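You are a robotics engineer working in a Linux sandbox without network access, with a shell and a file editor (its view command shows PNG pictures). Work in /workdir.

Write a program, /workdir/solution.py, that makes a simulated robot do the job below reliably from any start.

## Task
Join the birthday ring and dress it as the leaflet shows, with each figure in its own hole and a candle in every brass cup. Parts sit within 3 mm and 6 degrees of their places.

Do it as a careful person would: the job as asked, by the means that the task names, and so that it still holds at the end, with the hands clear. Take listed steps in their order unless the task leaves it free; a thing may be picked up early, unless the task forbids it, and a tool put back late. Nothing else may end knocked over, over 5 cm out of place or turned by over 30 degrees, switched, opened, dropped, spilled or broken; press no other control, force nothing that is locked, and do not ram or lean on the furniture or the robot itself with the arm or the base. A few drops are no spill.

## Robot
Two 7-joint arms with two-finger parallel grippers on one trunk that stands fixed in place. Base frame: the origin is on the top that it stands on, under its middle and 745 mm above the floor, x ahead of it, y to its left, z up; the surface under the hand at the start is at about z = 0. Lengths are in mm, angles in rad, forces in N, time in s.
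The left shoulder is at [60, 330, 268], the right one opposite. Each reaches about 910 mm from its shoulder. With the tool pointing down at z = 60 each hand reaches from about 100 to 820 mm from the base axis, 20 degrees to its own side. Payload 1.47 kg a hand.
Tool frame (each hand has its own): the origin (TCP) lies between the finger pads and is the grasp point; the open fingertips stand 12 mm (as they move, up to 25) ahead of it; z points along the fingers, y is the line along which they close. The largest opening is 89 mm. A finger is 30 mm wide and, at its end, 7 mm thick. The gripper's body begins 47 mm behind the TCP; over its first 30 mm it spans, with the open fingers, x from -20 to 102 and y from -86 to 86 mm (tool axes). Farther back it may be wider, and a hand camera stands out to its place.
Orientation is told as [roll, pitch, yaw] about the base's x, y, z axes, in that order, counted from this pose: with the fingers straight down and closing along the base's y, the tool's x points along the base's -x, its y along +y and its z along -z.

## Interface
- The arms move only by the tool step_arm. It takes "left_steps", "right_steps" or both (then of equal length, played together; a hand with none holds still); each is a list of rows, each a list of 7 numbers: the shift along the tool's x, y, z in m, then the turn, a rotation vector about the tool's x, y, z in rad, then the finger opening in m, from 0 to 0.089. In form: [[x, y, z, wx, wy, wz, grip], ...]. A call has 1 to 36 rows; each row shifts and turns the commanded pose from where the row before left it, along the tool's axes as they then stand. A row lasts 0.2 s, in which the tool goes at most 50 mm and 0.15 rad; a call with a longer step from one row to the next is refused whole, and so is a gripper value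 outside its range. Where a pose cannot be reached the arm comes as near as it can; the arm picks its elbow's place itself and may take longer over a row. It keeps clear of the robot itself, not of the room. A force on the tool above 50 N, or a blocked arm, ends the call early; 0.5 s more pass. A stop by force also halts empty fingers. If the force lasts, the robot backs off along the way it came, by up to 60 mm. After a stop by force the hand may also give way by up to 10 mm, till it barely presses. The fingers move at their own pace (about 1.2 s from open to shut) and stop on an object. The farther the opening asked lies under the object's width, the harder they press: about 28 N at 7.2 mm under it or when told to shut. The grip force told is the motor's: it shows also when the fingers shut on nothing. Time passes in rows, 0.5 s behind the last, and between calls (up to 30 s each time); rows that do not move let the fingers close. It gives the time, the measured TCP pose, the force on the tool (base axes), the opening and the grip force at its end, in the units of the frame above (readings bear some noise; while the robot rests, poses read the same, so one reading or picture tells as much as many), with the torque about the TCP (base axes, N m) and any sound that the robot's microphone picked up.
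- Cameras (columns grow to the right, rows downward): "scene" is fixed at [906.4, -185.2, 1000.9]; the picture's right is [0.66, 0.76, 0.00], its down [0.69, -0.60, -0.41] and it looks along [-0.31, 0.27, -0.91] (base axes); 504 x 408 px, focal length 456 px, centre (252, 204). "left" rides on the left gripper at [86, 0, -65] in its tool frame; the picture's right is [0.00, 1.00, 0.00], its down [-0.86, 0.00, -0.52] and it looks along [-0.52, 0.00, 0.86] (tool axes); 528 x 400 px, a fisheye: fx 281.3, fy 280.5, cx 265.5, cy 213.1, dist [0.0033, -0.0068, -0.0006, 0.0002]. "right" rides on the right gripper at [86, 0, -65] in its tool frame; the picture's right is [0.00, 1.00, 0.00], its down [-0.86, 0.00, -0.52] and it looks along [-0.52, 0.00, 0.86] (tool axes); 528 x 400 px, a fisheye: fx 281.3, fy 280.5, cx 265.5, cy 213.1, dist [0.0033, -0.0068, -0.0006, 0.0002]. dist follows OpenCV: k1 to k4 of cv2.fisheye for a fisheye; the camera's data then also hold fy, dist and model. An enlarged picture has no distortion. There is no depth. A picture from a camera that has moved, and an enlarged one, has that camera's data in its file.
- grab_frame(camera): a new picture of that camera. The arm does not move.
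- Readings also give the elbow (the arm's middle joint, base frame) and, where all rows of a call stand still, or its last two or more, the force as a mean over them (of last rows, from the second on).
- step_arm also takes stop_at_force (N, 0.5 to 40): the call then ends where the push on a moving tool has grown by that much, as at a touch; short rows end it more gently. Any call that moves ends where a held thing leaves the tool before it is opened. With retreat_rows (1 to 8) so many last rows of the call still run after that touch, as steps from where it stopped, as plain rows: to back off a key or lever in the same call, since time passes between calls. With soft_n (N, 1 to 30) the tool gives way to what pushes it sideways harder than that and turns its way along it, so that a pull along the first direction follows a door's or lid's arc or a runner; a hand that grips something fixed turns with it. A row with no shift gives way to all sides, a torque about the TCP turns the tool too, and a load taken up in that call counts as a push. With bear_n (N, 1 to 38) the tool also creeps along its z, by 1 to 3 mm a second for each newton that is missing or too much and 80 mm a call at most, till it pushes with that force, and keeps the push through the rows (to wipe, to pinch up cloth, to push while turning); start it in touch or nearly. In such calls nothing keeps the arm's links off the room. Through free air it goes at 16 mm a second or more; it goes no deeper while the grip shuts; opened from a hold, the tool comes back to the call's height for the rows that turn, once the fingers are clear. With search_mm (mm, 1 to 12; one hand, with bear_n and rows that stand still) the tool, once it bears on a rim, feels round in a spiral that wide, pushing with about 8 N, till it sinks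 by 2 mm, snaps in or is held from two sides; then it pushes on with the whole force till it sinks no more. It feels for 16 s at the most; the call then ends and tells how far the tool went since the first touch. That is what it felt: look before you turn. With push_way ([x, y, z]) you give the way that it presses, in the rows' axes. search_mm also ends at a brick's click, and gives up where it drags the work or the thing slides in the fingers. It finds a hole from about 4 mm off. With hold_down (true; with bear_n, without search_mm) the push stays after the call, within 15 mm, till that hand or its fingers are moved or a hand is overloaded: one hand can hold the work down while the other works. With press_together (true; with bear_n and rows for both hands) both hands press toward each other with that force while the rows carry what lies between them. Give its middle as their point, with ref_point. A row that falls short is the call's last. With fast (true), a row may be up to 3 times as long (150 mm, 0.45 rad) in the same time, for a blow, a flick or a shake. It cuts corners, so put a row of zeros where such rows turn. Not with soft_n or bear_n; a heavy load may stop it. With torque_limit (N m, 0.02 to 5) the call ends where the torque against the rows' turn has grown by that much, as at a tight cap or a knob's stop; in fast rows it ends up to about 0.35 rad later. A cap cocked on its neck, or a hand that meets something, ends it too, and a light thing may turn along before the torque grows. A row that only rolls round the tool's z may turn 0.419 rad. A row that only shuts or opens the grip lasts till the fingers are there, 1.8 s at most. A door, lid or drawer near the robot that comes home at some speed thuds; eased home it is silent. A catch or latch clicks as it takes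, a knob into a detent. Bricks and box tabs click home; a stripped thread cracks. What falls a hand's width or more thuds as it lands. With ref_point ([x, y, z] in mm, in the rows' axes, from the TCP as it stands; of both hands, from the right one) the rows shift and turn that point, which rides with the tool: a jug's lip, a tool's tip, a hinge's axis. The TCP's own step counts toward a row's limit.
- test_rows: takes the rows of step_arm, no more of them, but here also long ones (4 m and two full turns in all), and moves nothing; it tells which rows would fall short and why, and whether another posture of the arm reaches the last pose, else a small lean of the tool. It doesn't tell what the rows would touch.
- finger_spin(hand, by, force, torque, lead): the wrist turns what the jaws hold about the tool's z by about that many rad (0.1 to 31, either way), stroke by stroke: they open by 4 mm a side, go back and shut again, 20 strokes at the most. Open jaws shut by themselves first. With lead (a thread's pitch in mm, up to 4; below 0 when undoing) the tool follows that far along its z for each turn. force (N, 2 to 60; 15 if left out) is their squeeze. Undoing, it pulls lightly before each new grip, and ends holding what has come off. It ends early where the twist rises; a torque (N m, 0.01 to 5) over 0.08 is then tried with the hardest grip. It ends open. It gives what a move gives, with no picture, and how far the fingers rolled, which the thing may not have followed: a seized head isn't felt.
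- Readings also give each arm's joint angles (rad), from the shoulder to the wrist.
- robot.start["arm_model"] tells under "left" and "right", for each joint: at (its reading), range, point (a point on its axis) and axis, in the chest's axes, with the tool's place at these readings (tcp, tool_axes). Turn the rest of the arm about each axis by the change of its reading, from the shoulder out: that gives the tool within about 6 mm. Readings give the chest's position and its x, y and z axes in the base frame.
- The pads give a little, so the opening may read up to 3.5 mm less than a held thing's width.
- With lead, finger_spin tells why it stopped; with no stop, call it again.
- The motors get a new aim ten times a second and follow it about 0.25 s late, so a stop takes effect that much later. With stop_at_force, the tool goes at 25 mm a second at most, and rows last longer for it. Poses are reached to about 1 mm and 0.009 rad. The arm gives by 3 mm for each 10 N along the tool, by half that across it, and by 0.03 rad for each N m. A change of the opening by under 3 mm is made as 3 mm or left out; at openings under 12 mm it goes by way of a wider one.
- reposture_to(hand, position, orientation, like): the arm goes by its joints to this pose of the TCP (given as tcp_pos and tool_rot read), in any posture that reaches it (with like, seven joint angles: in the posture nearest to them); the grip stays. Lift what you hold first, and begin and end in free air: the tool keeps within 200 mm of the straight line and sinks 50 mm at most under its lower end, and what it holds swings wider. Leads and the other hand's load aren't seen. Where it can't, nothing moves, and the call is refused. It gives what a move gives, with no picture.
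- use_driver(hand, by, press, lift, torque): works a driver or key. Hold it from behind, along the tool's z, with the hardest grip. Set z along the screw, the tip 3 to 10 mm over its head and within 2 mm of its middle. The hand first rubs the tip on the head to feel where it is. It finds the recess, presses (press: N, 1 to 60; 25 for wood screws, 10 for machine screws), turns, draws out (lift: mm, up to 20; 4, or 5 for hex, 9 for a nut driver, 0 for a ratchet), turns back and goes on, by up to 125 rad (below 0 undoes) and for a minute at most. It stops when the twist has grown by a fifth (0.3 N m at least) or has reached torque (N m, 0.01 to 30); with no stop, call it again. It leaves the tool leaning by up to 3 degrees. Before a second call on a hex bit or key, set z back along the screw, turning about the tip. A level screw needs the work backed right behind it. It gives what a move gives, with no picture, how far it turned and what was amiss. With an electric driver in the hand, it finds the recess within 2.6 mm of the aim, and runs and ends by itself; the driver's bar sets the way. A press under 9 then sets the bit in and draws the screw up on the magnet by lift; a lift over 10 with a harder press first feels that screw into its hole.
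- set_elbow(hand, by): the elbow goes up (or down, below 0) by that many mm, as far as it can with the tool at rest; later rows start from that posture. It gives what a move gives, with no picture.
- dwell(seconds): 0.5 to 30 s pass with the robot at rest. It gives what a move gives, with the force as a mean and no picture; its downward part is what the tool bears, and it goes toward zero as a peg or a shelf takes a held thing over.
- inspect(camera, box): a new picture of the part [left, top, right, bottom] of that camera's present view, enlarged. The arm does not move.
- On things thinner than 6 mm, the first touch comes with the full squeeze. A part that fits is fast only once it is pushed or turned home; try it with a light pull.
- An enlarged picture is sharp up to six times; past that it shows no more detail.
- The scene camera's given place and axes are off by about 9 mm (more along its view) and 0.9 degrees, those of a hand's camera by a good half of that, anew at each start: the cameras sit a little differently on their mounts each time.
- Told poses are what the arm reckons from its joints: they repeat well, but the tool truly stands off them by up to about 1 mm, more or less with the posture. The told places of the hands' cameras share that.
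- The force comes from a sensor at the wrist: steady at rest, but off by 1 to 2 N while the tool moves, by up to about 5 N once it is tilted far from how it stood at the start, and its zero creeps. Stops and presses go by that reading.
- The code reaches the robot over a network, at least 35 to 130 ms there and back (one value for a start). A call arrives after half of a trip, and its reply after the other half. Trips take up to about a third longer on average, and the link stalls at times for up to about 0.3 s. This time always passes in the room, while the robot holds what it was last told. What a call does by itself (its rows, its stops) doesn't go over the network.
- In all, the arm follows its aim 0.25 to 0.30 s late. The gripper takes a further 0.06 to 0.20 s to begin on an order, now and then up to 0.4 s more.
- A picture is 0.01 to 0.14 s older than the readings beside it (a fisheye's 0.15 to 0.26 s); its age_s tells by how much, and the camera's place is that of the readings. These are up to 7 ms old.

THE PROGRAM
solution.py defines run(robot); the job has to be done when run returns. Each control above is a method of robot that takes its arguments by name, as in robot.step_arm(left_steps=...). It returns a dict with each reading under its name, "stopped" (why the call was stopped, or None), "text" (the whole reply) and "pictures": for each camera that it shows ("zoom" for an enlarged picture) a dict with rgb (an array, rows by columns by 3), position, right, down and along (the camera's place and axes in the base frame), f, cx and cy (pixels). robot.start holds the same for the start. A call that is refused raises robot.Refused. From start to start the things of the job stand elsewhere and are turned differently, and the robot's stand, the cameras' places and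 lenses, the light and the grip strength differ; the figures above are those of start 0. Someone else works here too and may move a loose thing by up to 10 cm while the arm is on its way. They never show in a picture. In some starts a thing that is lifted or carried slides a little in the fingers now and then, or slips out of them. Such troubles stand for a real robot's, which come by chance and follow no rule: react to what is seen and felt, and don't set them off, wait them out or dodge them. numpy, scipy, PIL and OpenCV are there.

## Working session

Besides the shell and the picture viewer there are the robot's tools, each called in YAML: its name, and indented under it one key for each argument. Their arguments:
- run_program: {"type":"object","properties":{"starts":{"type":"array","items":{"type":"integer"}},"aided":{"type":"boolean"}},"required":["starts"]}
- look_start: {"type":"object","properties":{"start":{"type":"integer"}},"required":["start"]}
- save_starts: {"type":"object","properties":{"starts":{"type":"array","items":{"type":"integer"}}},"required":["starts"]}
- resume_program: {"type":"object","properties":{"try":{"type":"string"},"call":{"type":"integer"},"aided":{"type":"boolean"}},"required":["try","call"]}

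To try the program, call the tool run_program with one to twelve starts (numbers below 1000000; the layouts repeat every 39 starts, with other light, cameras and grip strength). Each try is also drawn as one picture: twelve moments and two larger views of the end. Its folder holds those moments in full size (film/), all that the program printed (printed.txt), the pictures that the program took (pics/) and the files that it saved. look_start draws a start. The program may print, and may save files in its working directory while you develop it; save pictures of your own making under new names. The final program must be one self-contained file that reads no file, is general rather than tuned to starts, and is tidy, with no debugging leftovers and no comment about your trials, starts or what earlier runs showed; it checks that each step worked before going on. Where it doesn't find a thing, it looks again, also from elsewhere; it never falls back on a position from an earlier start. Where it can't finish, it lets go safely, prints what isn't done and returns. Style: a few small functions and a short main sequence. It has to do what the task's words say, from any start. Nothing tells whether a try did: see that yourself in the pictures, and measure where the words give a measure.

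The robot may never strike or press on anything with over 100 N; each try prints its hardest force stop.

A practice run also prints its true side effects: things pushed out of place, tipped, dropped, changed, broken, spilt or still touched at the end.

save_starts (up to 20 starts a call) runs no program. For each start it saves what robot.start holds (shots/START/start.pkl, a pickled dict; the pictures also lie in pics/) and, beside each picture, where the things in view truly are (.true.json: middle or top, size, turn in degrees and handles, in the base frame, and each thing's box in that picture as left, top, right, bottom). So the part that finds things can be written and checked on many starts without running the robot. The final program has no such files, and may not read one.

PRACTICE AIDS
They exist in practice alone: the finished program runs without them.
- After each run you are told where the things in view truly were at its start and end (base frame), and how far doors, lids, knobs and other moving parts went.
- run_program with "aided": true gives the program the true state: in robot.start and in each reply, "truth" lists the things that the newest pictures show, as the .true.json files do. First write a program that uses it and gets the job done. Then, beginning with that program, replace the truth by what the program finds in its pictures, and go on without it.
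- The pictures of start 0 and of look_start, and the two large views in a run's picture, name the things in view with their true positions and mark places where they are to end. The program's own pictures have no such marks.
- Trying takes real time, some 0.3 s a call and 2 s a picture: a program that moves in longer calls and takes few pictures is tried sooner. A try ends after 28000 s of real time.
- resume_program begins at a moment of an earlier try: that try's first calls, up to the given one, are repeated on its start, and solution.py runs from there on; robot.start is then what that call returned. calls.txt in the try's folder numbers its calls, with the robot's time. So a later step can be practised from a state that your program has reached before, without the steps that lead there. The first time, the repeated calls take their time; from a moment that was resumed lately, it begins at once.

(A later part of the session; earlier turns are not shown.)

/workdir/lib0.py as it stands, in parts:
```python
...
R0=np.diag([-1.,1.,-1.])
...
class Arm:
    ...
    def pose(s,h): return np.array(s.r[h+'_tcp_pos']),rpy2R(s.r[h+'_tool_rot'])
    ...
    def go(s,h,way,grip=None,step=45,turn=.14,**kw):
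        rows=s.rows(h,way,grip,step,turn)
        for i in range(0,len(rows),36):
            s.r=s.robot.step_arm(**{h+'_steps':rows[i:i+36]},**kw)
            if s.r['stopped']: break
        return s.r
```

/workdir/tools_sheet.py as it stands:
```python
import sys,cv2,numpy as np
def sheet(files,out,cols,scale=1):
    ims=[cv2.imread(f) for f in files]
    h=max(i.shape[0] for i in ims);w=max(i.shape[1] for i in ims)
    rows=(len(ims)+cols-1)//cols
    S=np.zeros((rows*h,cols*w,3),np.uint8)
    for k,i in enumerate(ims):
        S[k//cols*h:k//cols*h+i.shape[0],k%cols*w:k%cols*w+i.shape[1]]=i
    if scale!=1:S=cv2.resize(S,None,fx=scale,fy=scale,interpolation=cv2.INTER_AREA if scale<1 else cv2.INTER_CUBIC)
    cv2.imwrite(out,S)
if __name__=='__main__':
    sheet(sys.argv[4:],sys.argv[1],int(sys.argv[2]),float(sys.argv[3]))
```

View /workdir/tmp/a.png

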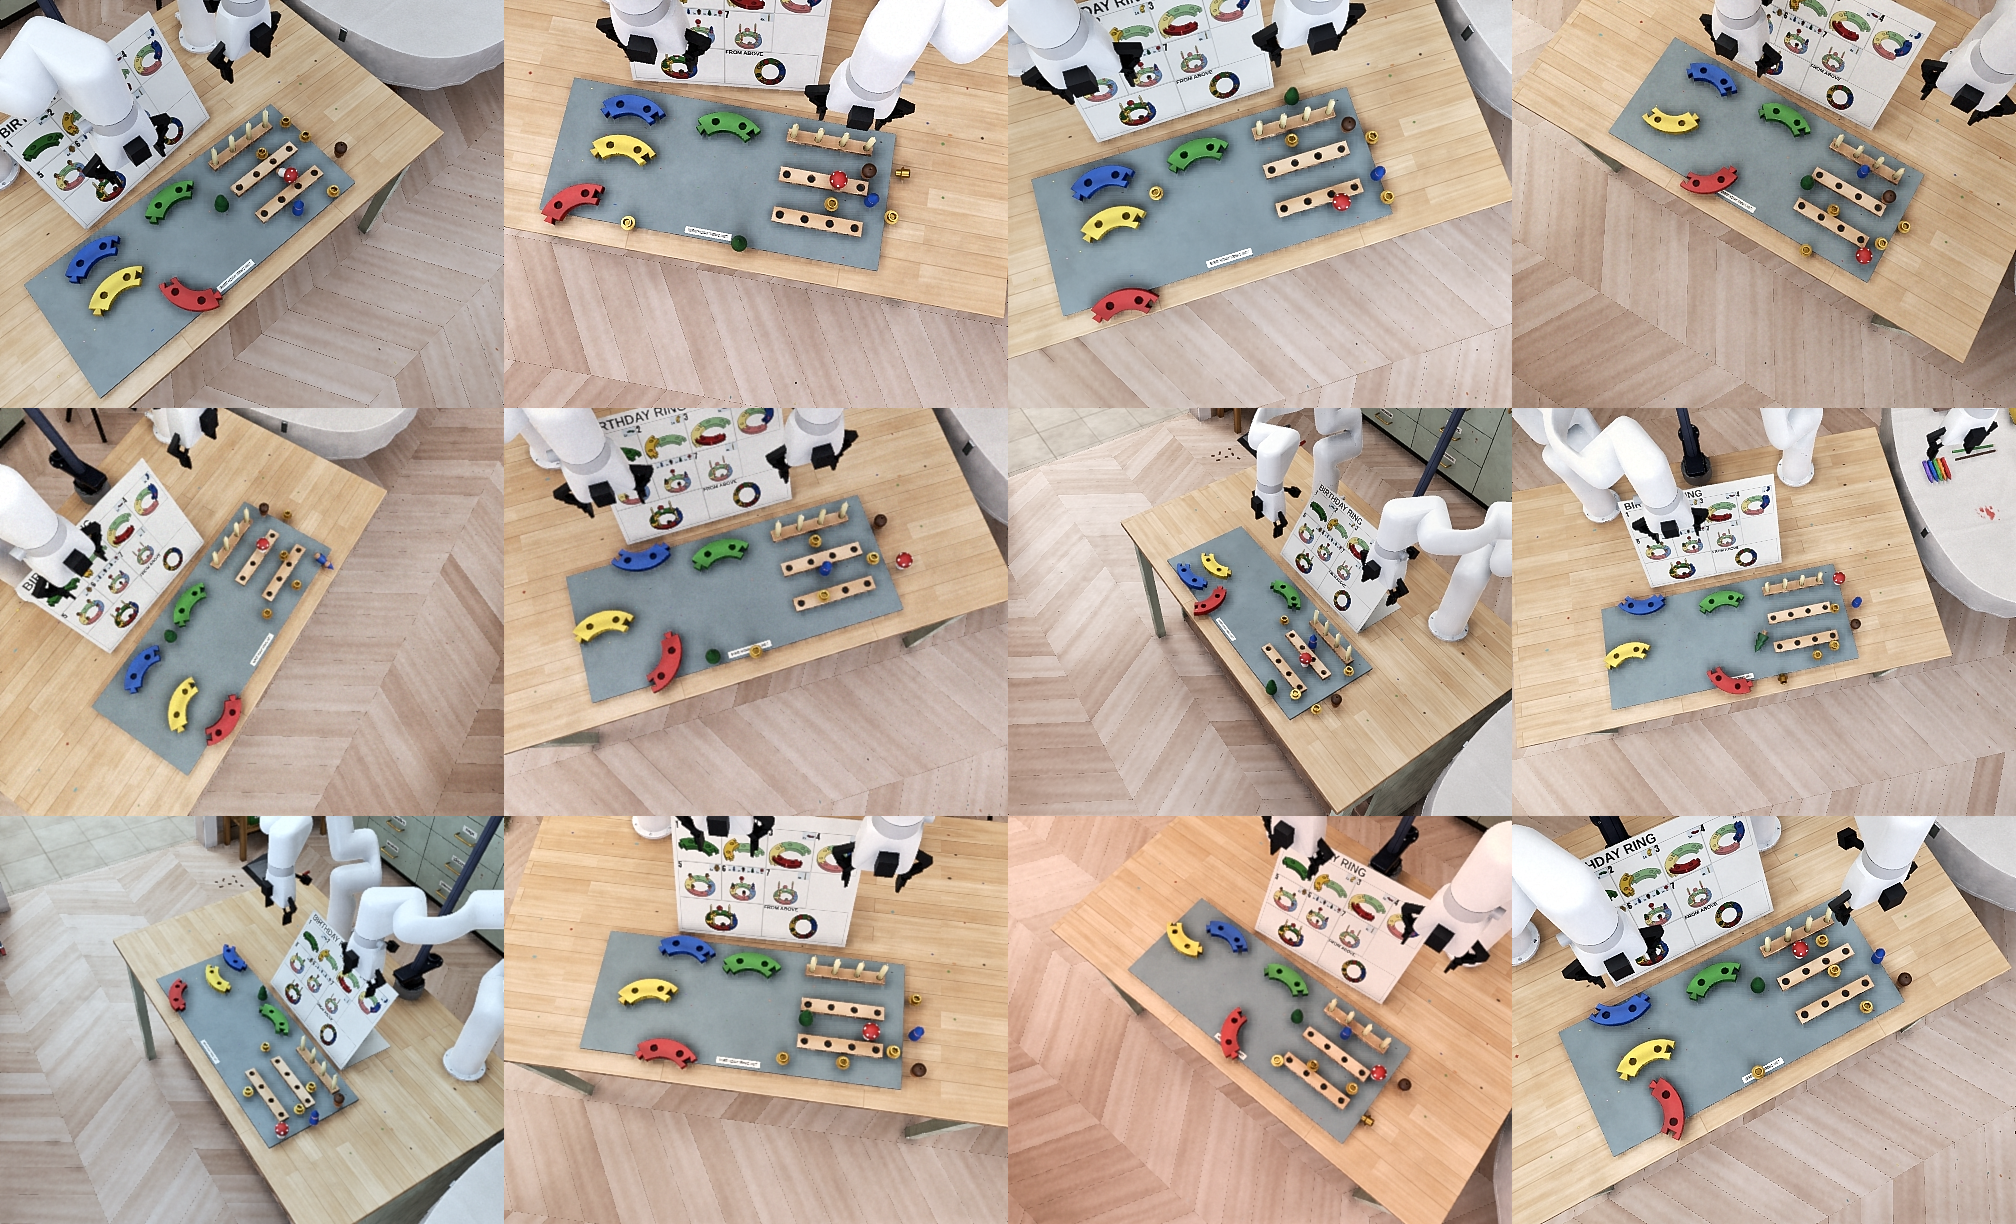

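```bash
cd /workdir; F=""; for s in 5 7 9 14; do F="$F $(ls runs/005_start$s/pics/*zoom.png | head -1)"; done; for s in 5 7 9 14; do F="$F $(ls runs/005_start$s/pics/*zoom.png | tail -1)"; done; python3 tools_sheet.py tmp/b.png 4 1 $F
```

```text
(no output)
```

View /workdir/tmp/b.png

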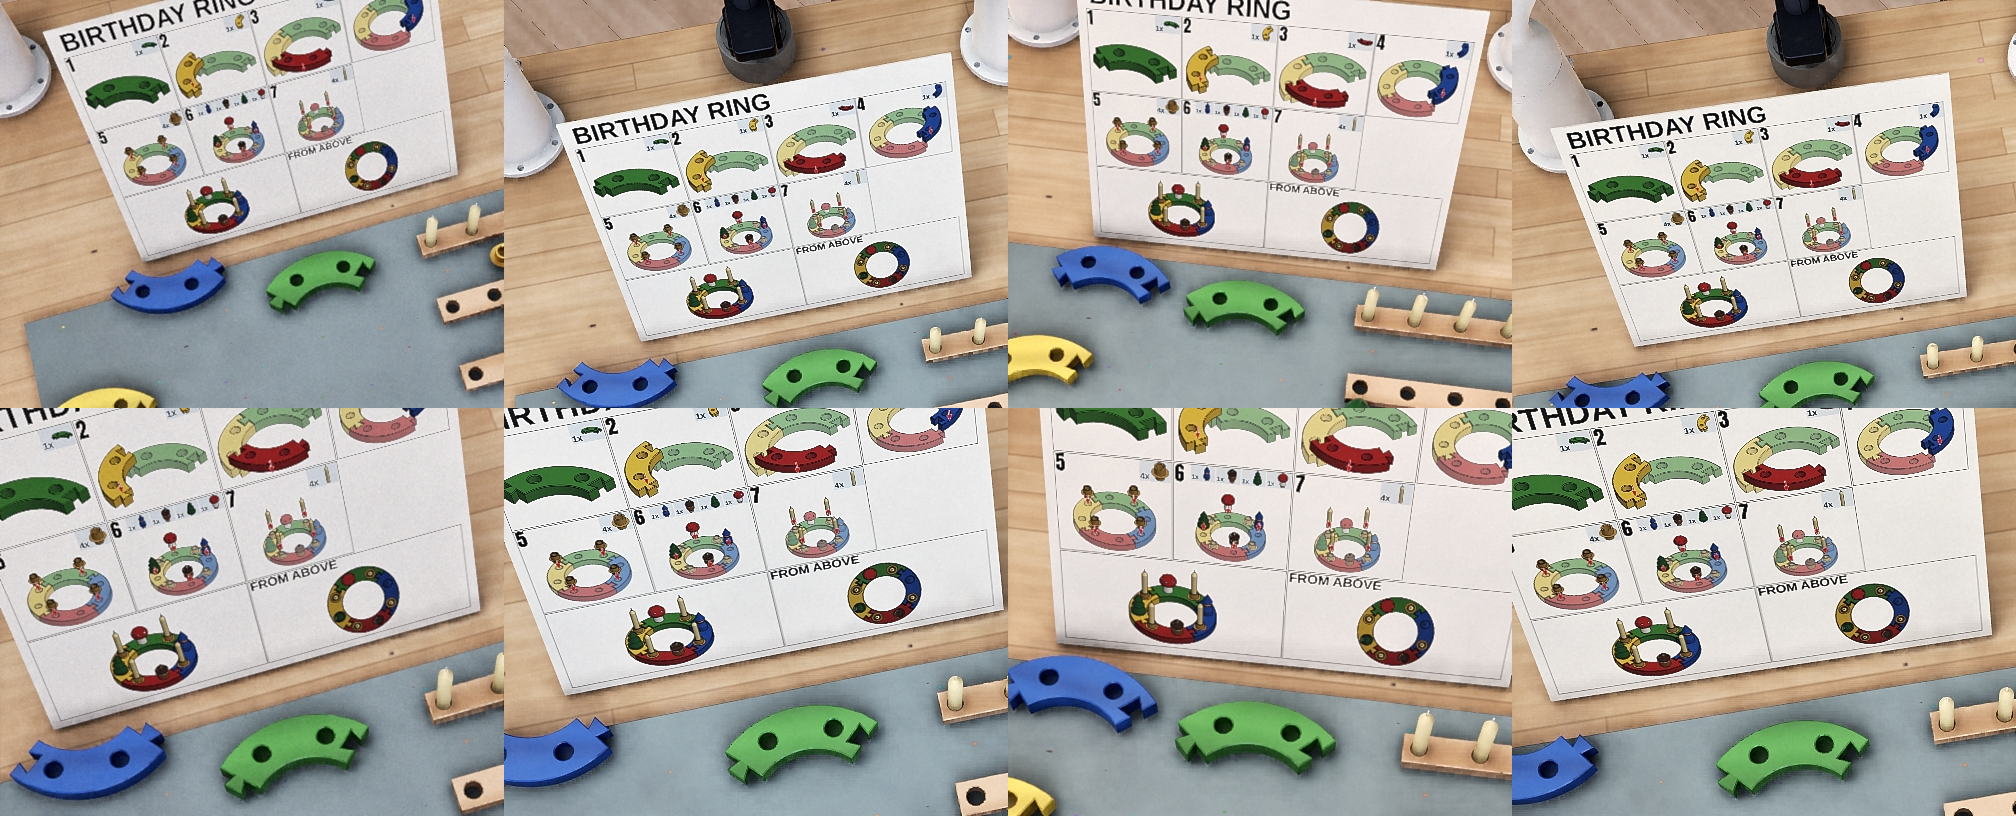

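```bash
cd /workdir; cat > body.py <<'E'
def zoom(robot,cam,c,P,half):
    P=np.array(P)-c['position']
    u=c['f']*(P@c['right'])/(P@c['along'])+c['cx'];v=c['f']*(P@c['down'])/(P@c['along'])+c['cy']
    return robot.inspect(camera=cam,box=[int(u-half*1.25),int(v-half),int(u+half*1.25),int(v+half)])
def run(robot):
    A=Arm(robot)
    for h,sg in (('left',1),('right',-1)):
        p,R=A.pose(h)
        r=A.go(h,[(p*[1,1,0]+[0,0,360],None),([400,sg*520,360],None)])
    c=robot.start['pictures']['scene']
    for P in ([365,100,45],[365,-100,45],[325,-160,110],[325,-60,110],[325,50,110],[270,-60,180],[270,50,180],[270,150,180],[475,0,20],[700,100,23],[617,287,38],[600,142,40],[688,398,30],[602,394,36],[470,198,49]):
        zoom(robot,'scene',c,P,30)
E
cat lib0.py body.py > solution.py
```

```text
(no output)
```

run_program:
  starts: [9]

```text
start 9: the program ran to its end; ended at 7 s after 17 calls; force stops 0; side effects: none; picture: runs/006_start9/film.png
truly, at the start (base frame, mm): yellow ring quarter middle [577.0, -235.0, 19.0], turned 102.0 degrees; red ring quarter middle [718.0, -162.0, 19.0], turned 85.0 degrees; blue ring quarter middle [451.0, -163.0, 19.0], turned 84.0 degrees; brass candle cup middle [697.0, 100.0, 23.0], turned -40.0 degrees; brass candle cup middle [690.0, 234.0, 23.0], turned -57.0 degrees; brass candle cup middle [514.0, 394.0, 14.0], turned -162.0 degrees; brass candle cup middle [650.0, 345.0, 23.0], turned -162.0 degrees; birthday candle middle [470.0, 144.0, 49.0], turned 90.0 degrees; birthday candle middle [470.0, 198.0, 49.0], turned 90.0 degrees; birthday candle middle [470.0, 252.0, 49.0], turned 90.0 degrees; birthday candle middle [470.0, 306.0, 49.0], turned 90.0 degrees; turned toadstool figure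 middle [617.0, 287.0, 38.0], turned -7.0 degrees; turned fir figure middle [598.0, 142.0, 44.0], turned -158.0 degrees; turned acorn figure middle [688.0, 398.0, 30.0], turned 144.0 degrees; turned gnome figure middle [602.0, 394.0, 36.0], turned 38.0 degrees; birthday ring leaflet middle [297.0, 9.0, 133.0], turned 91.0 degrees
truly, at the end (base frame, mm): yellow ring quarter middle [577.0, -235.0, 19.0], turned 102.0 degrees; red ring quarter middle [718.0, -162.0, 19.0], turned 85.0 degrees; blue ring quarter middle [451.0, -163.0, 19.0], turned 84.0 degrees; brass candle cup middle [697.0, 100.0, 23.0], turned -40.0 degrees; brass candle cup middle [690.0, 234.0, 23.0], turned -57.0 degrees; brass candle cup middle [514.0, 394.0, 14.0], turned -162.0 degrees; brass candle cup middle [650.0, 345.0, 23.0], turned -162.0 degrees; birthday candle middle [470.0, 144.0, 49.0], turned 90.0 degrees; birthday candle middle [470.0, 198.0, 49.0], turned 90.0 degrees; birthday candle middle [470.0, 252.0, 49.0], turned 90.0 degrees; birthday candle middle [470.0, 306.0, 49.0], turned 90.0 degrees; turned toadstool figure middle [617.0, 287.0, 38.0], turned -7.0 degrees; turned fir figure middle [598.0, 142.0, 44.0], turned -158.0 degrees; turned acorn figure middle [688.0, 398.0, 30.0], turned 144.0 degrees; turned gnome figure middle [602.0, 394.0, 36.0], turned 38.0 degrees
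```

```bash
cd /workdir; python3 tools_sheet.py tmp/b.png 4 1 $(ls runs/006_start9/pics/*zoom.png)
```

```text
(no output)
```

View /workdir/tmp/b.png

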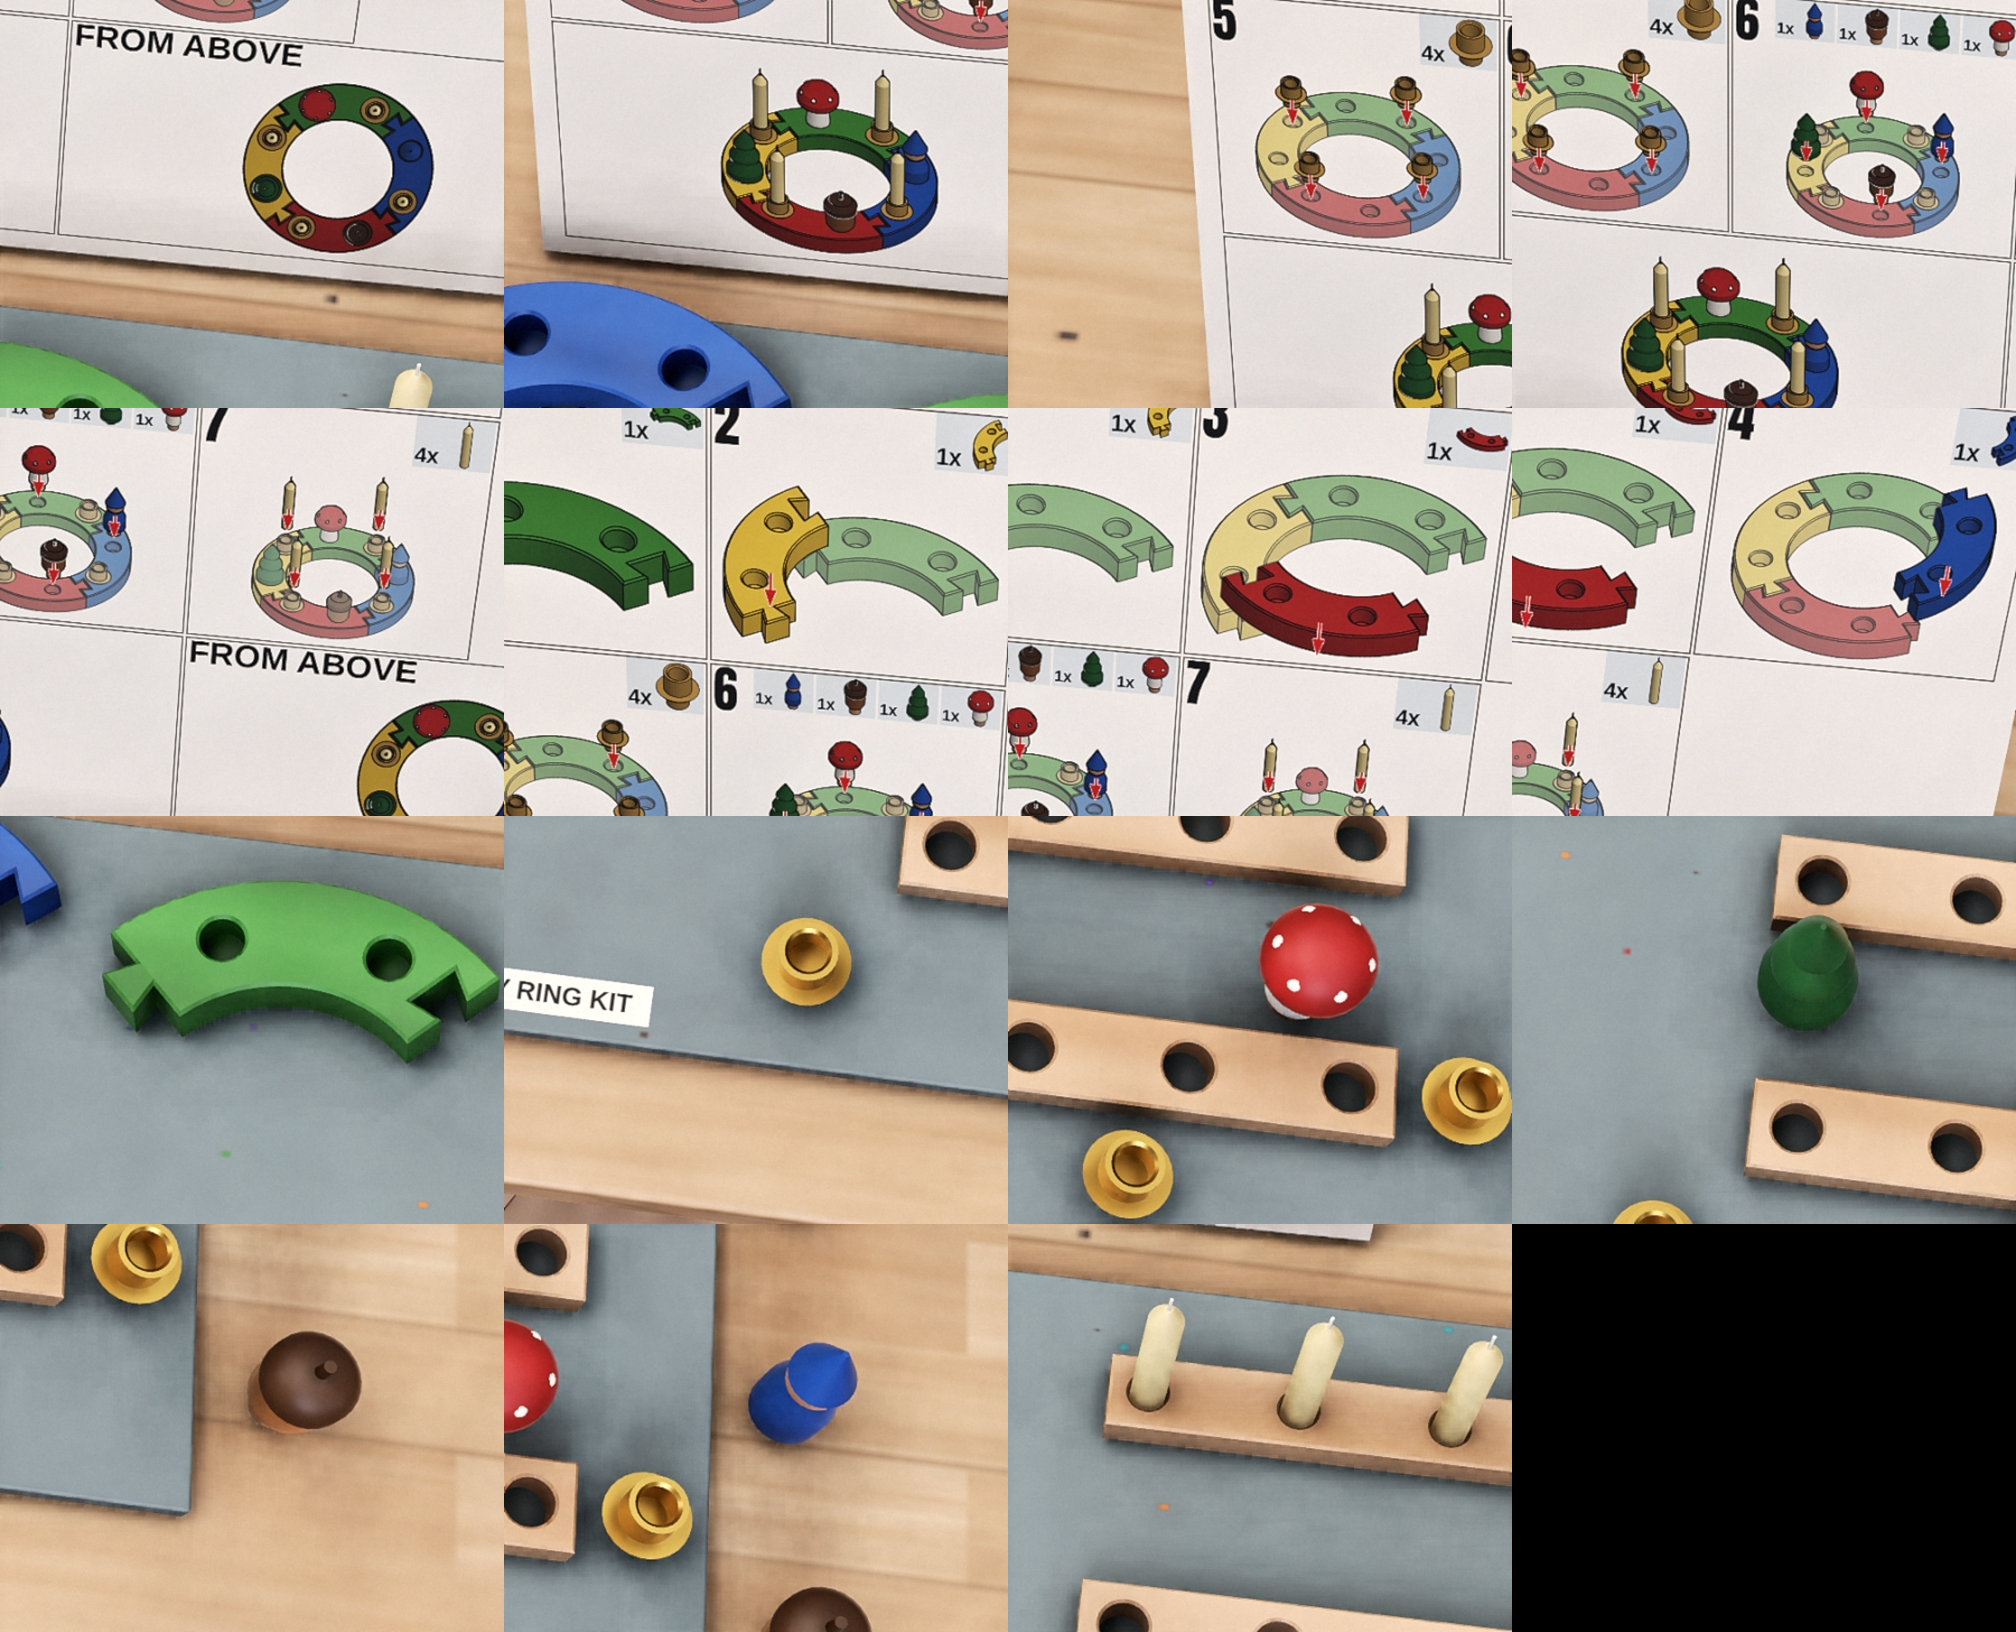

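```bash
cd /workdir; cat >> lib0.py <<'E'
def tool(yaw=0,lean=0):
    """yaw about z (deg); lean>0 points the fingers away from the camera side (camera up)"""
    return Rot.from_euler('z',yaw,degrees=True).as_matrix()@Rot.from_euler('y',-lean,degrees=True).as_matrix()@R0
CAM=np.array([86.,0,-65]); 
def fish(c,P):
    P=np.atleast_2d(P)-c['position']; x,y,z=P@c['right'],P@c['down'],P@c['along']
    if 'dist' not in c: return np.c_[c['f']*x/z+c['cx'],c.get('fy',c['f'])*y/z+c['cy']]
    r=np.hypot(x,y)+1e-9; t=np.arctan2(r,z); k=c['dist']; t=t*(1+k[0]*t**2+k[1]*t**4+k[2]*t**6+k[3]*t**8)
    return np.c_[c['f']*t*x/r+c['cx'],c['fy']*t*y/r+c['cy']]
def camof(A,h):
    p,R=A.pose(h); c=dict(A.robot.start['pictures'][h])
    c.update(position=p+R@CAM,right=R@[0,1,0],down=R@[-.856,0,-.517],along=R@[-.517,0,.856]); return c
def zoomat(A,h,P,rad):
    c=camof(A,h); u,v=fish(c,np.array(P,float))[0]; half=c['f']*rad/np.linalg.norm(P-c['position'])
    box=[int(max(0,u-half*1.32)),int(max(0,v-half)),int(min(528,u+half*1.32)),int(min(400,v+half))]
    return A.robot.inspect(camera=h,box=box)
def viewpose(P,yaw,lean,dist,off=31):
    R=tool(yaw,lean); a=np.radians(off); d=R@[-np.sin(a),0,np.cos(a)]
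    return np.array(P)-dist*d-R@CAM,R
E
cat > body.py <<'E'
import time
def run(robot):
    A=Arm(robot); log=open('log.txt','w'); t0=time.time()
    p,R=A.pose('left'); A.go('left',[(p*[1,1,0]+[0,0,360],None),([450,420,360],None)])
    p,R=A.pose('right'); A.go('right',[(p*[1,1,0]+[0,0,340],None),([600,-200,340],None)])
    Y=np.array([577,-235,29.])
    for yaw,lean,dist,off in [(0,0,200,15),(0,-25,200,10),(60,0,200,15),(120,0,200,15),(120,-25,200,10),(60,20,220,20),(0,0,300,15),(-60,0,200,15),(-120,0,200,15),(-60,-25,200,10),(0,0,170,0)]:
        r=A.go('right',[viewpose(Y,yaw,lean,dist,off)])
        print(yaw,lean,r['stopped'],r['right_tcp_pos'],np.round(viewpose(Y,yaw,lean,dist,off)[0],1),r['right_joint angles'],r['time'],time.time()-t0,file=log)
        robot.dwell(seconds=.5)
        robot.grab_frame(camera='right')
        r=zoomat(A,'right',Y,70)
    print(r['text'],{k:v for k,v in r['pictures']['zoom'].items() if k!='rgb'},list(r),file=log)
    r=robot.test_rows(right_steps=[[0,0,-.1,0,0,0,.089],[-.6,0,0,0,0,0,.089]]);print({k:v for k,v in r.items()},file=log)
    r=robot.test_rows(right_steps=[[0,0,-.1,0,0,0,.089],[0,0,0,0,0,5,.089]]);print({k:v for k,v in r.items()},file=log)
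    r=robot.test_rows(right_steps=[[0,0,-.1,0,0,0,.089]]);print({k:v for k,v in r.items()},file=log)
    log.close()
E
cat lib0.py body.py > solution.py
```

```text
(no output)
```

run_program:
  starts: [9]
  aided: true

```text
start 9: the program ran to its end; ended at 38 s after 49 calls; force stops 0; side effects: none; picture: runs/007_start9/film.png
truly, at the start (base frame, mm): yellow ring quarter middle [577.0, -235.0, 19.0], turned 102.0 degrees; red ring quarter middle [718.0, -162.0, 19.0], turned 85.0 degrees; blue ring quarter middle [451.0, -163.0, 19.0], turned 84.0 degrees; brass candle cup middle [697.0, 100.0, 23.0], turned -40.0 degrees; brass candle cup middle [690.0, 234.0, 23.0], turned -57.0 degrees; brass candle cup middle [514.0, 394.0, 14.0], turned -162.0 degrees; brass candle cup middle [650.0, 345.0, 23.0], turned -162.0 degrees; birthday candle middle [470.0, 144.0, 49.0], turned 90.0 degrees; birthday candle middle [470.0, 198.0, 49.0], turned 90.0 degrees; birthday candle middle [470.0, 252.0, 49.0], turned 90.0 degrees; birthday candle middle [470.0, 306.0, 49.0], turned 90.0 degrees; turned toadstool figure middle [617.0, 287.0, 38.0], turned -7.0 degrees; turned fir figure middle [598.0, 142.0, 44.0], turned -158.0 degrees; turned acorn figure middle [688.0, 398.0, 30.0], turned 144.0 degrees; turned gnome figure middle [602.0, 394.0, 36.0], turned 38.0 degrees; birthday ring leaflet middle [297.0, 9.0, 133.0], turned 91.0 degrees
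truly, at the end (base frame, mm): yellow ring quarter middle [577.0, -235.0, 19.0], turned 102.0 degrees; red ring quarter middle [718.0, -162.0, 19.0], turned 85.0 degrees; blue ring quarter middle [451.0, -163.0, 19.0], turned 84.0 degrees; brass candle cup middle [697.0, 100.0, 23.0], turned -40.0 degrees; brass candle cup middle [690.0, 234.0, 23.0], turned -57.0 degrees; brass candle cup middle [514.0, 394.0, 14.0], turned -162.0 degrees; brass candle cup middle [650.0, 345.0, 23.0], turned -162.0 degrees; birthday candle middle [470.0, 144.0, 49.0], turned 90.0 degrees; birthday candle middle [470.0, 198.0, 49.0], turned 90.0 degrees; birthday candle middle [470.0, 252.0, 49.0], turned 90.0 degrees; birthday candle middle [470.0, 306.0, 49.0], turned 90.0 degrees; turned toadstool figure middle [617.0, 287.0, 38.0], turned -7.0 degrees; turned fir figure middle [598.0, 142.0, 44.0], turned -158.0 degrees; turned acorn figure middle [688.0, 398.0, 30.0], turned 144.0 degrees; turned gnome figure middle [602.0, 394.0, 36.0], turned 38.0 degrees; birthday ring kit board middle [575.0, 0.0, 12.0], turned 90.0 degrees
```

```bash
cd /workdir; D=$(ls -d runs/* | tail -1); echo $D; ls $D; cat $D/log.txt; python3 tools_sheet.py tmp/b.png 4 0.8 $(ls $D/pics/*zoom.png | head -8) $(ls $D/pics/*right.png | tail -4)
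```

```text
runs/007_start9
calls.txt
film
film.png
log.txt
pics
printed.txt
solution.py
0 0 None [611.8, -235.8, 157.0] [ 611.2 -235.   157.2] [0.284, 0.367, -0.133, 1.775, 0.058, 1.004, -3.011] 5.6 2.04738450050354
0 -25 None [669.9, -235.0, 130.4] [ 679.2 -235.   126.9] [0.162, 1.169, -0.113, 0.473, 0.145, 1.88, -3.028] 8.5 4.700206756591797
60 0 None [608.9, -210.6, 151.3] [ 594.1 -205.4  157.2] [-0.665, 1.555, 1.902, 1.569, -1.515, 1.97, -3.056] 12.5 7.916095733642578
120 0 None [608.8, -211.8, 152.4] [ 559.9 -205.4  157.2] [-0.667, 1.553, 1.904, 1.569, -1.513, 1.972, -3.058] 15.2 10.993354797363281
120 -25 None [607.4, -210.3, 151.9] [ 525.9 -146.5  126.9] [-0.63, 1.639, 1.99, 1.574, -1.609, 2.063, -3.058] 17.4 13.475441217422485
60 20 None [605.4, -212.8, 152.1] [ 557.8 -268.2  165.9] [-0.649, 1.648, 1.993, 1.599, -1.607, 2.054, -3.056] 19.3 15.963312149047852
0 0 None [586.0, -235.3, 253.7] [ 585.4 -235.   253.8] [-0.705, 1.513, 2.133, 1.602, -1.475, 2.126, -2.201] 22.5 18.562708616256714
-60 0 None [593.8, -265.0, 157.3] [ 594.1 -264.6  157.2] [-0.836, 1.681, 2.007, 1.758, -1.599, 2.021, -1.203] 25.9 21.222116231918335
-120 0 None [559.7, -264.3, 157.4] [ 559.9 -264.6  157.2] [-0.911, 1.709, 2.016, 1.902, -1.566, 2.037, -0.086] 29.3 24.05156421661377
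-60 -25 None [628.3, -323.6, 127.3] [ 628.1 -323.5  126.9] [-0.859, 1.723, 1.984, 1.354, -1.351, 1.943, -1.506] 33.0 27.01346731185913
0 0 None [663.0, -235.5, 133.1] [ 663. -235.  134.] [-0.646, 1.576, 1.874, 1.443, -1.62, 1.88, -2.356] 36.6 29.729919910430908
1.18 times; it has an f, cx and cy of its own {'position': array([ 576.3, -235.5,  197.4]), 'right': array([-0.0042,  1.    , -0.0062]), 'down': array([0.8566, 0.0068, 0.5159]), 'along': array([ 0.5159, -0.0032, -0.8566]), 'f': 331.9, 'cx': 259.2, 'cy': 469.9, 'age_s': 0.222} ['stopped', 'text', '1.18 times; it has an f, cx and cy of its own', 'truth', 'pictures']
{'stopped': None, 'text': 'right hand would fall short: row 2 (row 2: the arm is stretched; short by 522.0 mm and 0.0 rad; no clear posture reaches the last pose from here)', 'right hand would fall short': 'row 2 (row 2: the arm is stretched; short by 522.0 mm and 0.0 rad; no clear posture reaches the last pose from here)', 'truth': [{'name': 'yellow ring quarter', 'centre': [577.0, -235.0, 19.0], 'size': [142.0, 59.0, 20.0], 'yaw': 102.0, 'tilt': 0, 'foot_top_z': [9.0, 29.0]}, {'name': 'red ring quarter', 'centre': [718.0, -162.0, 19.0], 'size': [142.0, 59.0, 20.0], 'yaw': 85.0, 'tilt': 0, 'foot_top_z': [9.0, 29.0]}, {'name': 'blue ring quarter', 'centre': [451.0, -163.0, 19.0], 'size': [142.0, 59.0, 20.0], 'yaw': 84.0, 'tilt': 0, 'foot_top_z': [9.0, 29.0]}, {'name': 'brass candle cup', 'centre': [697.0, 100.0, 23.0], 'size': [29.0, 29.0, 28.0], 'yaw': -40.0, 'tilt': 0, 'foot_top_z': [9.0, 38.0]}, {'name': 'brass candle cup', 'centre': [690.0, 234.0, 23.0], 'size': [29.0, 29.0, 28.0], 'yaw': -57.0, 'tilt': 0, 'foot_top_z': [9.0, 38.0]}, {'name': 'brass candle cup', 'centre': [514.0, 394.0, 14.0], 'size': [29.0, 29.0, 28.0], 'yaw': -162.0, 'tilt': 0, 'foot_top_z':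 [0.0, 29.0]}, {'name': 'brass candle cup', 'centre': [650.0, 345.0, 23.0], 'size': [29.0, 29.0, 28.0], 'yaw': -162.0, 'tilt': 0, 'foot_top_z': [9.0, 38.0]}, {'name': 'birthday candle', 'centre': [470.0, 144.0, 49.0], 'size': [12.0, 12.0, 79.0], 'yaw': 90.0, 'tilt': 0, 'foot_top_z': [9.0, 88.0]}, {'name': 'birthday candle', 'centre': [470.0, 198.0, 49.0], 'size': [12.0, 12.0, 79.0], 'yaw': 90.0, 'tilt': 0, 'foot_top_z': [9.0, 88.0]}, {'name': 'birthday candle', 'centre': [470.0, 252.0, 49.0], 'size': [12.0, 12.0, 79.0], 'yaw': 90.0, 'tilt': 0, 'foot_top_z': [9.0, 88.0]}, {'name': 'birthday candle', 'centre': [470.0, 306.0, 49.0], 'size': [12.0, 12.0, 79.0], 'yaw': 90.0, 'tilt': 0, 'foot_top_z': [9.0, 88.0]}, {'name': 'turned toadstool figure', 'centre': [617.0, 287.0, 38.0], 'size': [37.0, 37.0, 58.0], 'yaw': -7.0, 'tilt': 0, 'foot_top_z': [9.0, 67.0]}, {'name': 'turned fir figure', 'centre': [598.0, 142.0, 44.0], 'size': [33.0, 33.0, 70.0], 'yaw': -158.0, 'tilt': 0, 'foot_top_z': [9.0, 79.0]}, {'name': 'turned acorn figure', 'centre': [688.0, 398.0, 30.0], 'size': [30.0, 30.0, 59.0], 'yaw': 144.0, 'tilt': 0, 'foot_top_z': [0.0, 59.0]}, {'name': 'turned gnome figure', 'centre': [602.0, 394.0, 36.0], 'size': [25.0, 25.0, 72.0], 'yaw': 38.0, 'tilt': 0, 'foot_top_z': [0.0, 72.0]}, {'name': 'birthday ring kit board', 'centre': [575.0, 0.0, 12.0], 'size': [740.0, 310.0, 23.0], 'yaw': 90.0, 'tilt': 0, 'foot_top_z': [0.0, 23.0]}], 'pictures': {}}
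{'stopped': None, 'text': 'every row is in reach', 'every row is in reach': '', 'truth': [{'name': 'yellow ring quarter', 'centre': [577.0, -235.0, 19.0], 'size': [142.0, 59.0, 20.0], 'yaw': 102.0, 'tilt': 0, 'foot_top_z': [9.0, 29.0]}, {'name': 'red ring quarter', 'centre': [718.0, -162.0, 19.0], 'size': [142.0, 59.0, 20.0], 'yaw': 85.0, 'tilt': 0, 'foot_top_z': [9.0, 29.0]}, {'name': 'blue ring quarter', 'centre': [451.0, -163.0, 19.0], 'size': [142.0, 59.0, 20.0], 'yaw': 84.0, 'tilt': 0, 'foot_top_z': [9.0, 29.0]}, {'name': 'brass candle cup', 'centre': [697.0, 100.0, 23.0], 'size': [29.0, 29.0, 28.0], 'yaw': -40.0, 'tilt': 0, 'foot_top_z': [9.0, 38.0]}, {'name': 'brass candle cup', 'centre': [690.0, 234.0, 23.0], 'size': [29.0, 29.0, 28.0], 'yaw': -57.0, 'tilt': 0, 'foot_top_z': [9.0, 38.0]}, {'name': 'brass candle cup', 'centre': [514.0, 394.0, 14.0], 'size': [29.0, 29.0, 28.0], 'yaw': -162.0, 'tilt': 0, 'foot_top_z': [0.0, 29.0]}, {'name': 'brass candle cup', 'centre': [650.0, 345.0, 23.0], 'size': [29.0, 29.0, 28.0], 'yaw': -162.0, 'tilt': 0, 'foot_top_z': [9.0, 38.0]}, {'name': 'birthday candle', 'centre': [470.0, 144.0, 49.0], 'size': [12.0, 12.0, 79.0], 'yaw': 90.0, 'tilt': 0, 'foot_top_z': [9.0, 88.0]}, {'name': 'birthday candle', 'centre': [470.0, 198.0, 49.0], 'size': [12.0, 12.0, 79.0], 'yaw': 90.0, 'tilt': 0, 'foot_top_z': [9.0, 88.0]}, {'name': 'birthday candle', 'centre': [470.0, 252.0, 49.0], 'size': [12.0, 12.0, 79.0], 'yaw': 90.0, 'tilt': 0, 'foot_top_z': [9.0, 88.0]}, {'name': 'birthday candle', 'centre': [470.0, 306.0, 49.0], 'size': [12.0, 12.0, 79.0], 'yaw': 90.0, 'tilt': 0, 'foot_top_z': [9.0, 88.0]}, {'name': 'turned toadstool figure', 'centre': [617.0, 287.0, 38.0], 'size': [37.0, 37.0, 58.0], 'yaw': -7.0, 'tilt': 0, 'foot_top_z': [9.0, 67.0]},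 {'name': 'turned fir figure', 'centre': [598.0, 142.0, 44.0], 'size': [33.0, 33.0, 70.0], 'yaw': -158.0, 'tilt': 0, 'foot_top_z': [9.0, 79.0]}, {'name': 'turned acorn figure', 'centre': [688.0, 398.0, 30.0], 'size': [30.0, 30.0, 59.0], 'yaw': 144.0, 'tilt': 0, 'foot_top_z': [0.0, 59.0]}, {'name': 'turned gnome figure', 'centre': [602.0, 394.0, 36.0], 'size': [25.0, 25.0, 72.0], 'yaw': 38.0, 'tilt': 0, 'foot_top_z': [0.0, 72.0]}, {'name': 'birthday ring kit board', 'centre': [575.0, 0.0, 12.0], 'size': [740.0, 310.0, 23.0], 'yaw': 90.0, 'tilt': 0, 'foot_top_z': [0.0, 23.0]}], 'pictures': {}}
{'stopped': None, 'text': 'every row is in reach', 'every row is in reach': '', 'truth': [{'name': 'yellow ring quarter', 'centre': [577.0, -235.0, 19.0], 'size': [142.0, 59.0, 20.0], 'yaw': 102.0, 'tilt': 0, 'foot_top_z': [9.0, 29.0]}, {'name': 'red ring quarter', 'centre': [718.0, -162.0, 19.0], 'size': [142.0, 59.0, 20.0], 'yaw': 85.0, 'tilt': 0, 'foot_top_z': [9.0, 29.0]}, {'name': 'blue ring quarter', 'centre': [451.0, -163.0, 19.0], 'size': [142.0, 59.0, 20.0], 'yaw': 84.0, 'tilt': 0, 'foot_top_z': [9.0, 29.0]}, {'name': 'brass candle cup', 'centre': [697.0, 100.0, 23.0], 'size': [29.0, 29.0, 28.0], 'yaw': -40.0, 'tilt': 0, 'foot_top_z': [9.0, 38.0]}, {'name': 'brass candle cup', 'centre': [690.0, 234.0, 23.0], 'size': [29.0, 29.0, 28.0], 'yaw': -57.0, 'tilt': 0, 'foot_top_z': [9.0, 38.0]}, {'name': 'brass candle cup', 'centre': [514.0, 394.0, 14.0], 'size': [29.0, 29.0, 28.0], 'yaw': -162.0, 'tilt': 0, 'foot_top_z': [0.0, 29.0]}, {'name': 'brass candle cup', 'centre': [650.0, 345.0, 23.0], 'size': [29.0, 29.0, 28.0], 'yaw': -162.0, 'tilt': 0, 'foot_top_z': [9.0, 38.0]}, {'name': 'birthday candle', 'centre': [470.0, 144.0, 49.0], 'size': [12.0, 12.0, 79.0], 'yaw': 90.0, 'tilt':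 0, 'foot_top_z': [9.0, 88.0]}, {'name': 'birthday candle', 'centre': [470.0, 198.0, 49.0], 'size': [12.0, 12.0, 79.0], 'yaw': 90.0, 'tilt': 0, 'foot_top_z': [9.0, 88.0]}, {'name': 'birthday candle', 'centre': [470.0, 252.0, 49.0], 'size': [12.0, 12.0, 79.0], 'yaw': 90.0, 'tilt': 0, 'foot_top_z': [9.0, 88.0]}, {'name': 'birthday candle', 'centre': [470.0, 306.0, 49.0], 'size': [12.0, 12.0, 79.0], 'yaw': 90.0, 'tilt': 0, 'foot_top_z': [9.0, 88.0]}, {'name': 'turned toadstool figure', 'centre': [617.0, 287.0, 38.0], 'size': [37.0, 37.0, 58.0], 'yaw': -7.0, 'tilt': 0, 'foot_top_z': [9.0, 67.0]}, {'name': 'turned fir figure', 'centre': [598.0, 142.0, 44.0], 'size': [33.0, 33.0, 70.0], 'yaw': -158.0, 'tilt': 0, 'foot_top_z': [9.0, 79.0]}, {'name': 'turned acorn figure', 'centre': [688.0, 398.0, 30.0], 'size': [30.0, 30.0, 59.0], 'yaw': 144.0, 'tilt': 0, 'foot_top_z': [0.0, 59.0]}, {'name': 'turned gnome figure', 'centre': [602.0, 394.0, 36.0], 'size': [25.0, 25.0, 72.0], 'yaw': 38.0, 'tilt': 0, 'foot_top_z': [0.0, 72.0]}, {'name': 'birthday ring kit board', 'centre': [575.0, 0.0, 12.0], 'size': [740.0, 310.0, 23.0], 'yaw': 90.0, 'tilt': 0, 'foot_top_z': [0.0, 23.0]}], 'pictures': {}}
```

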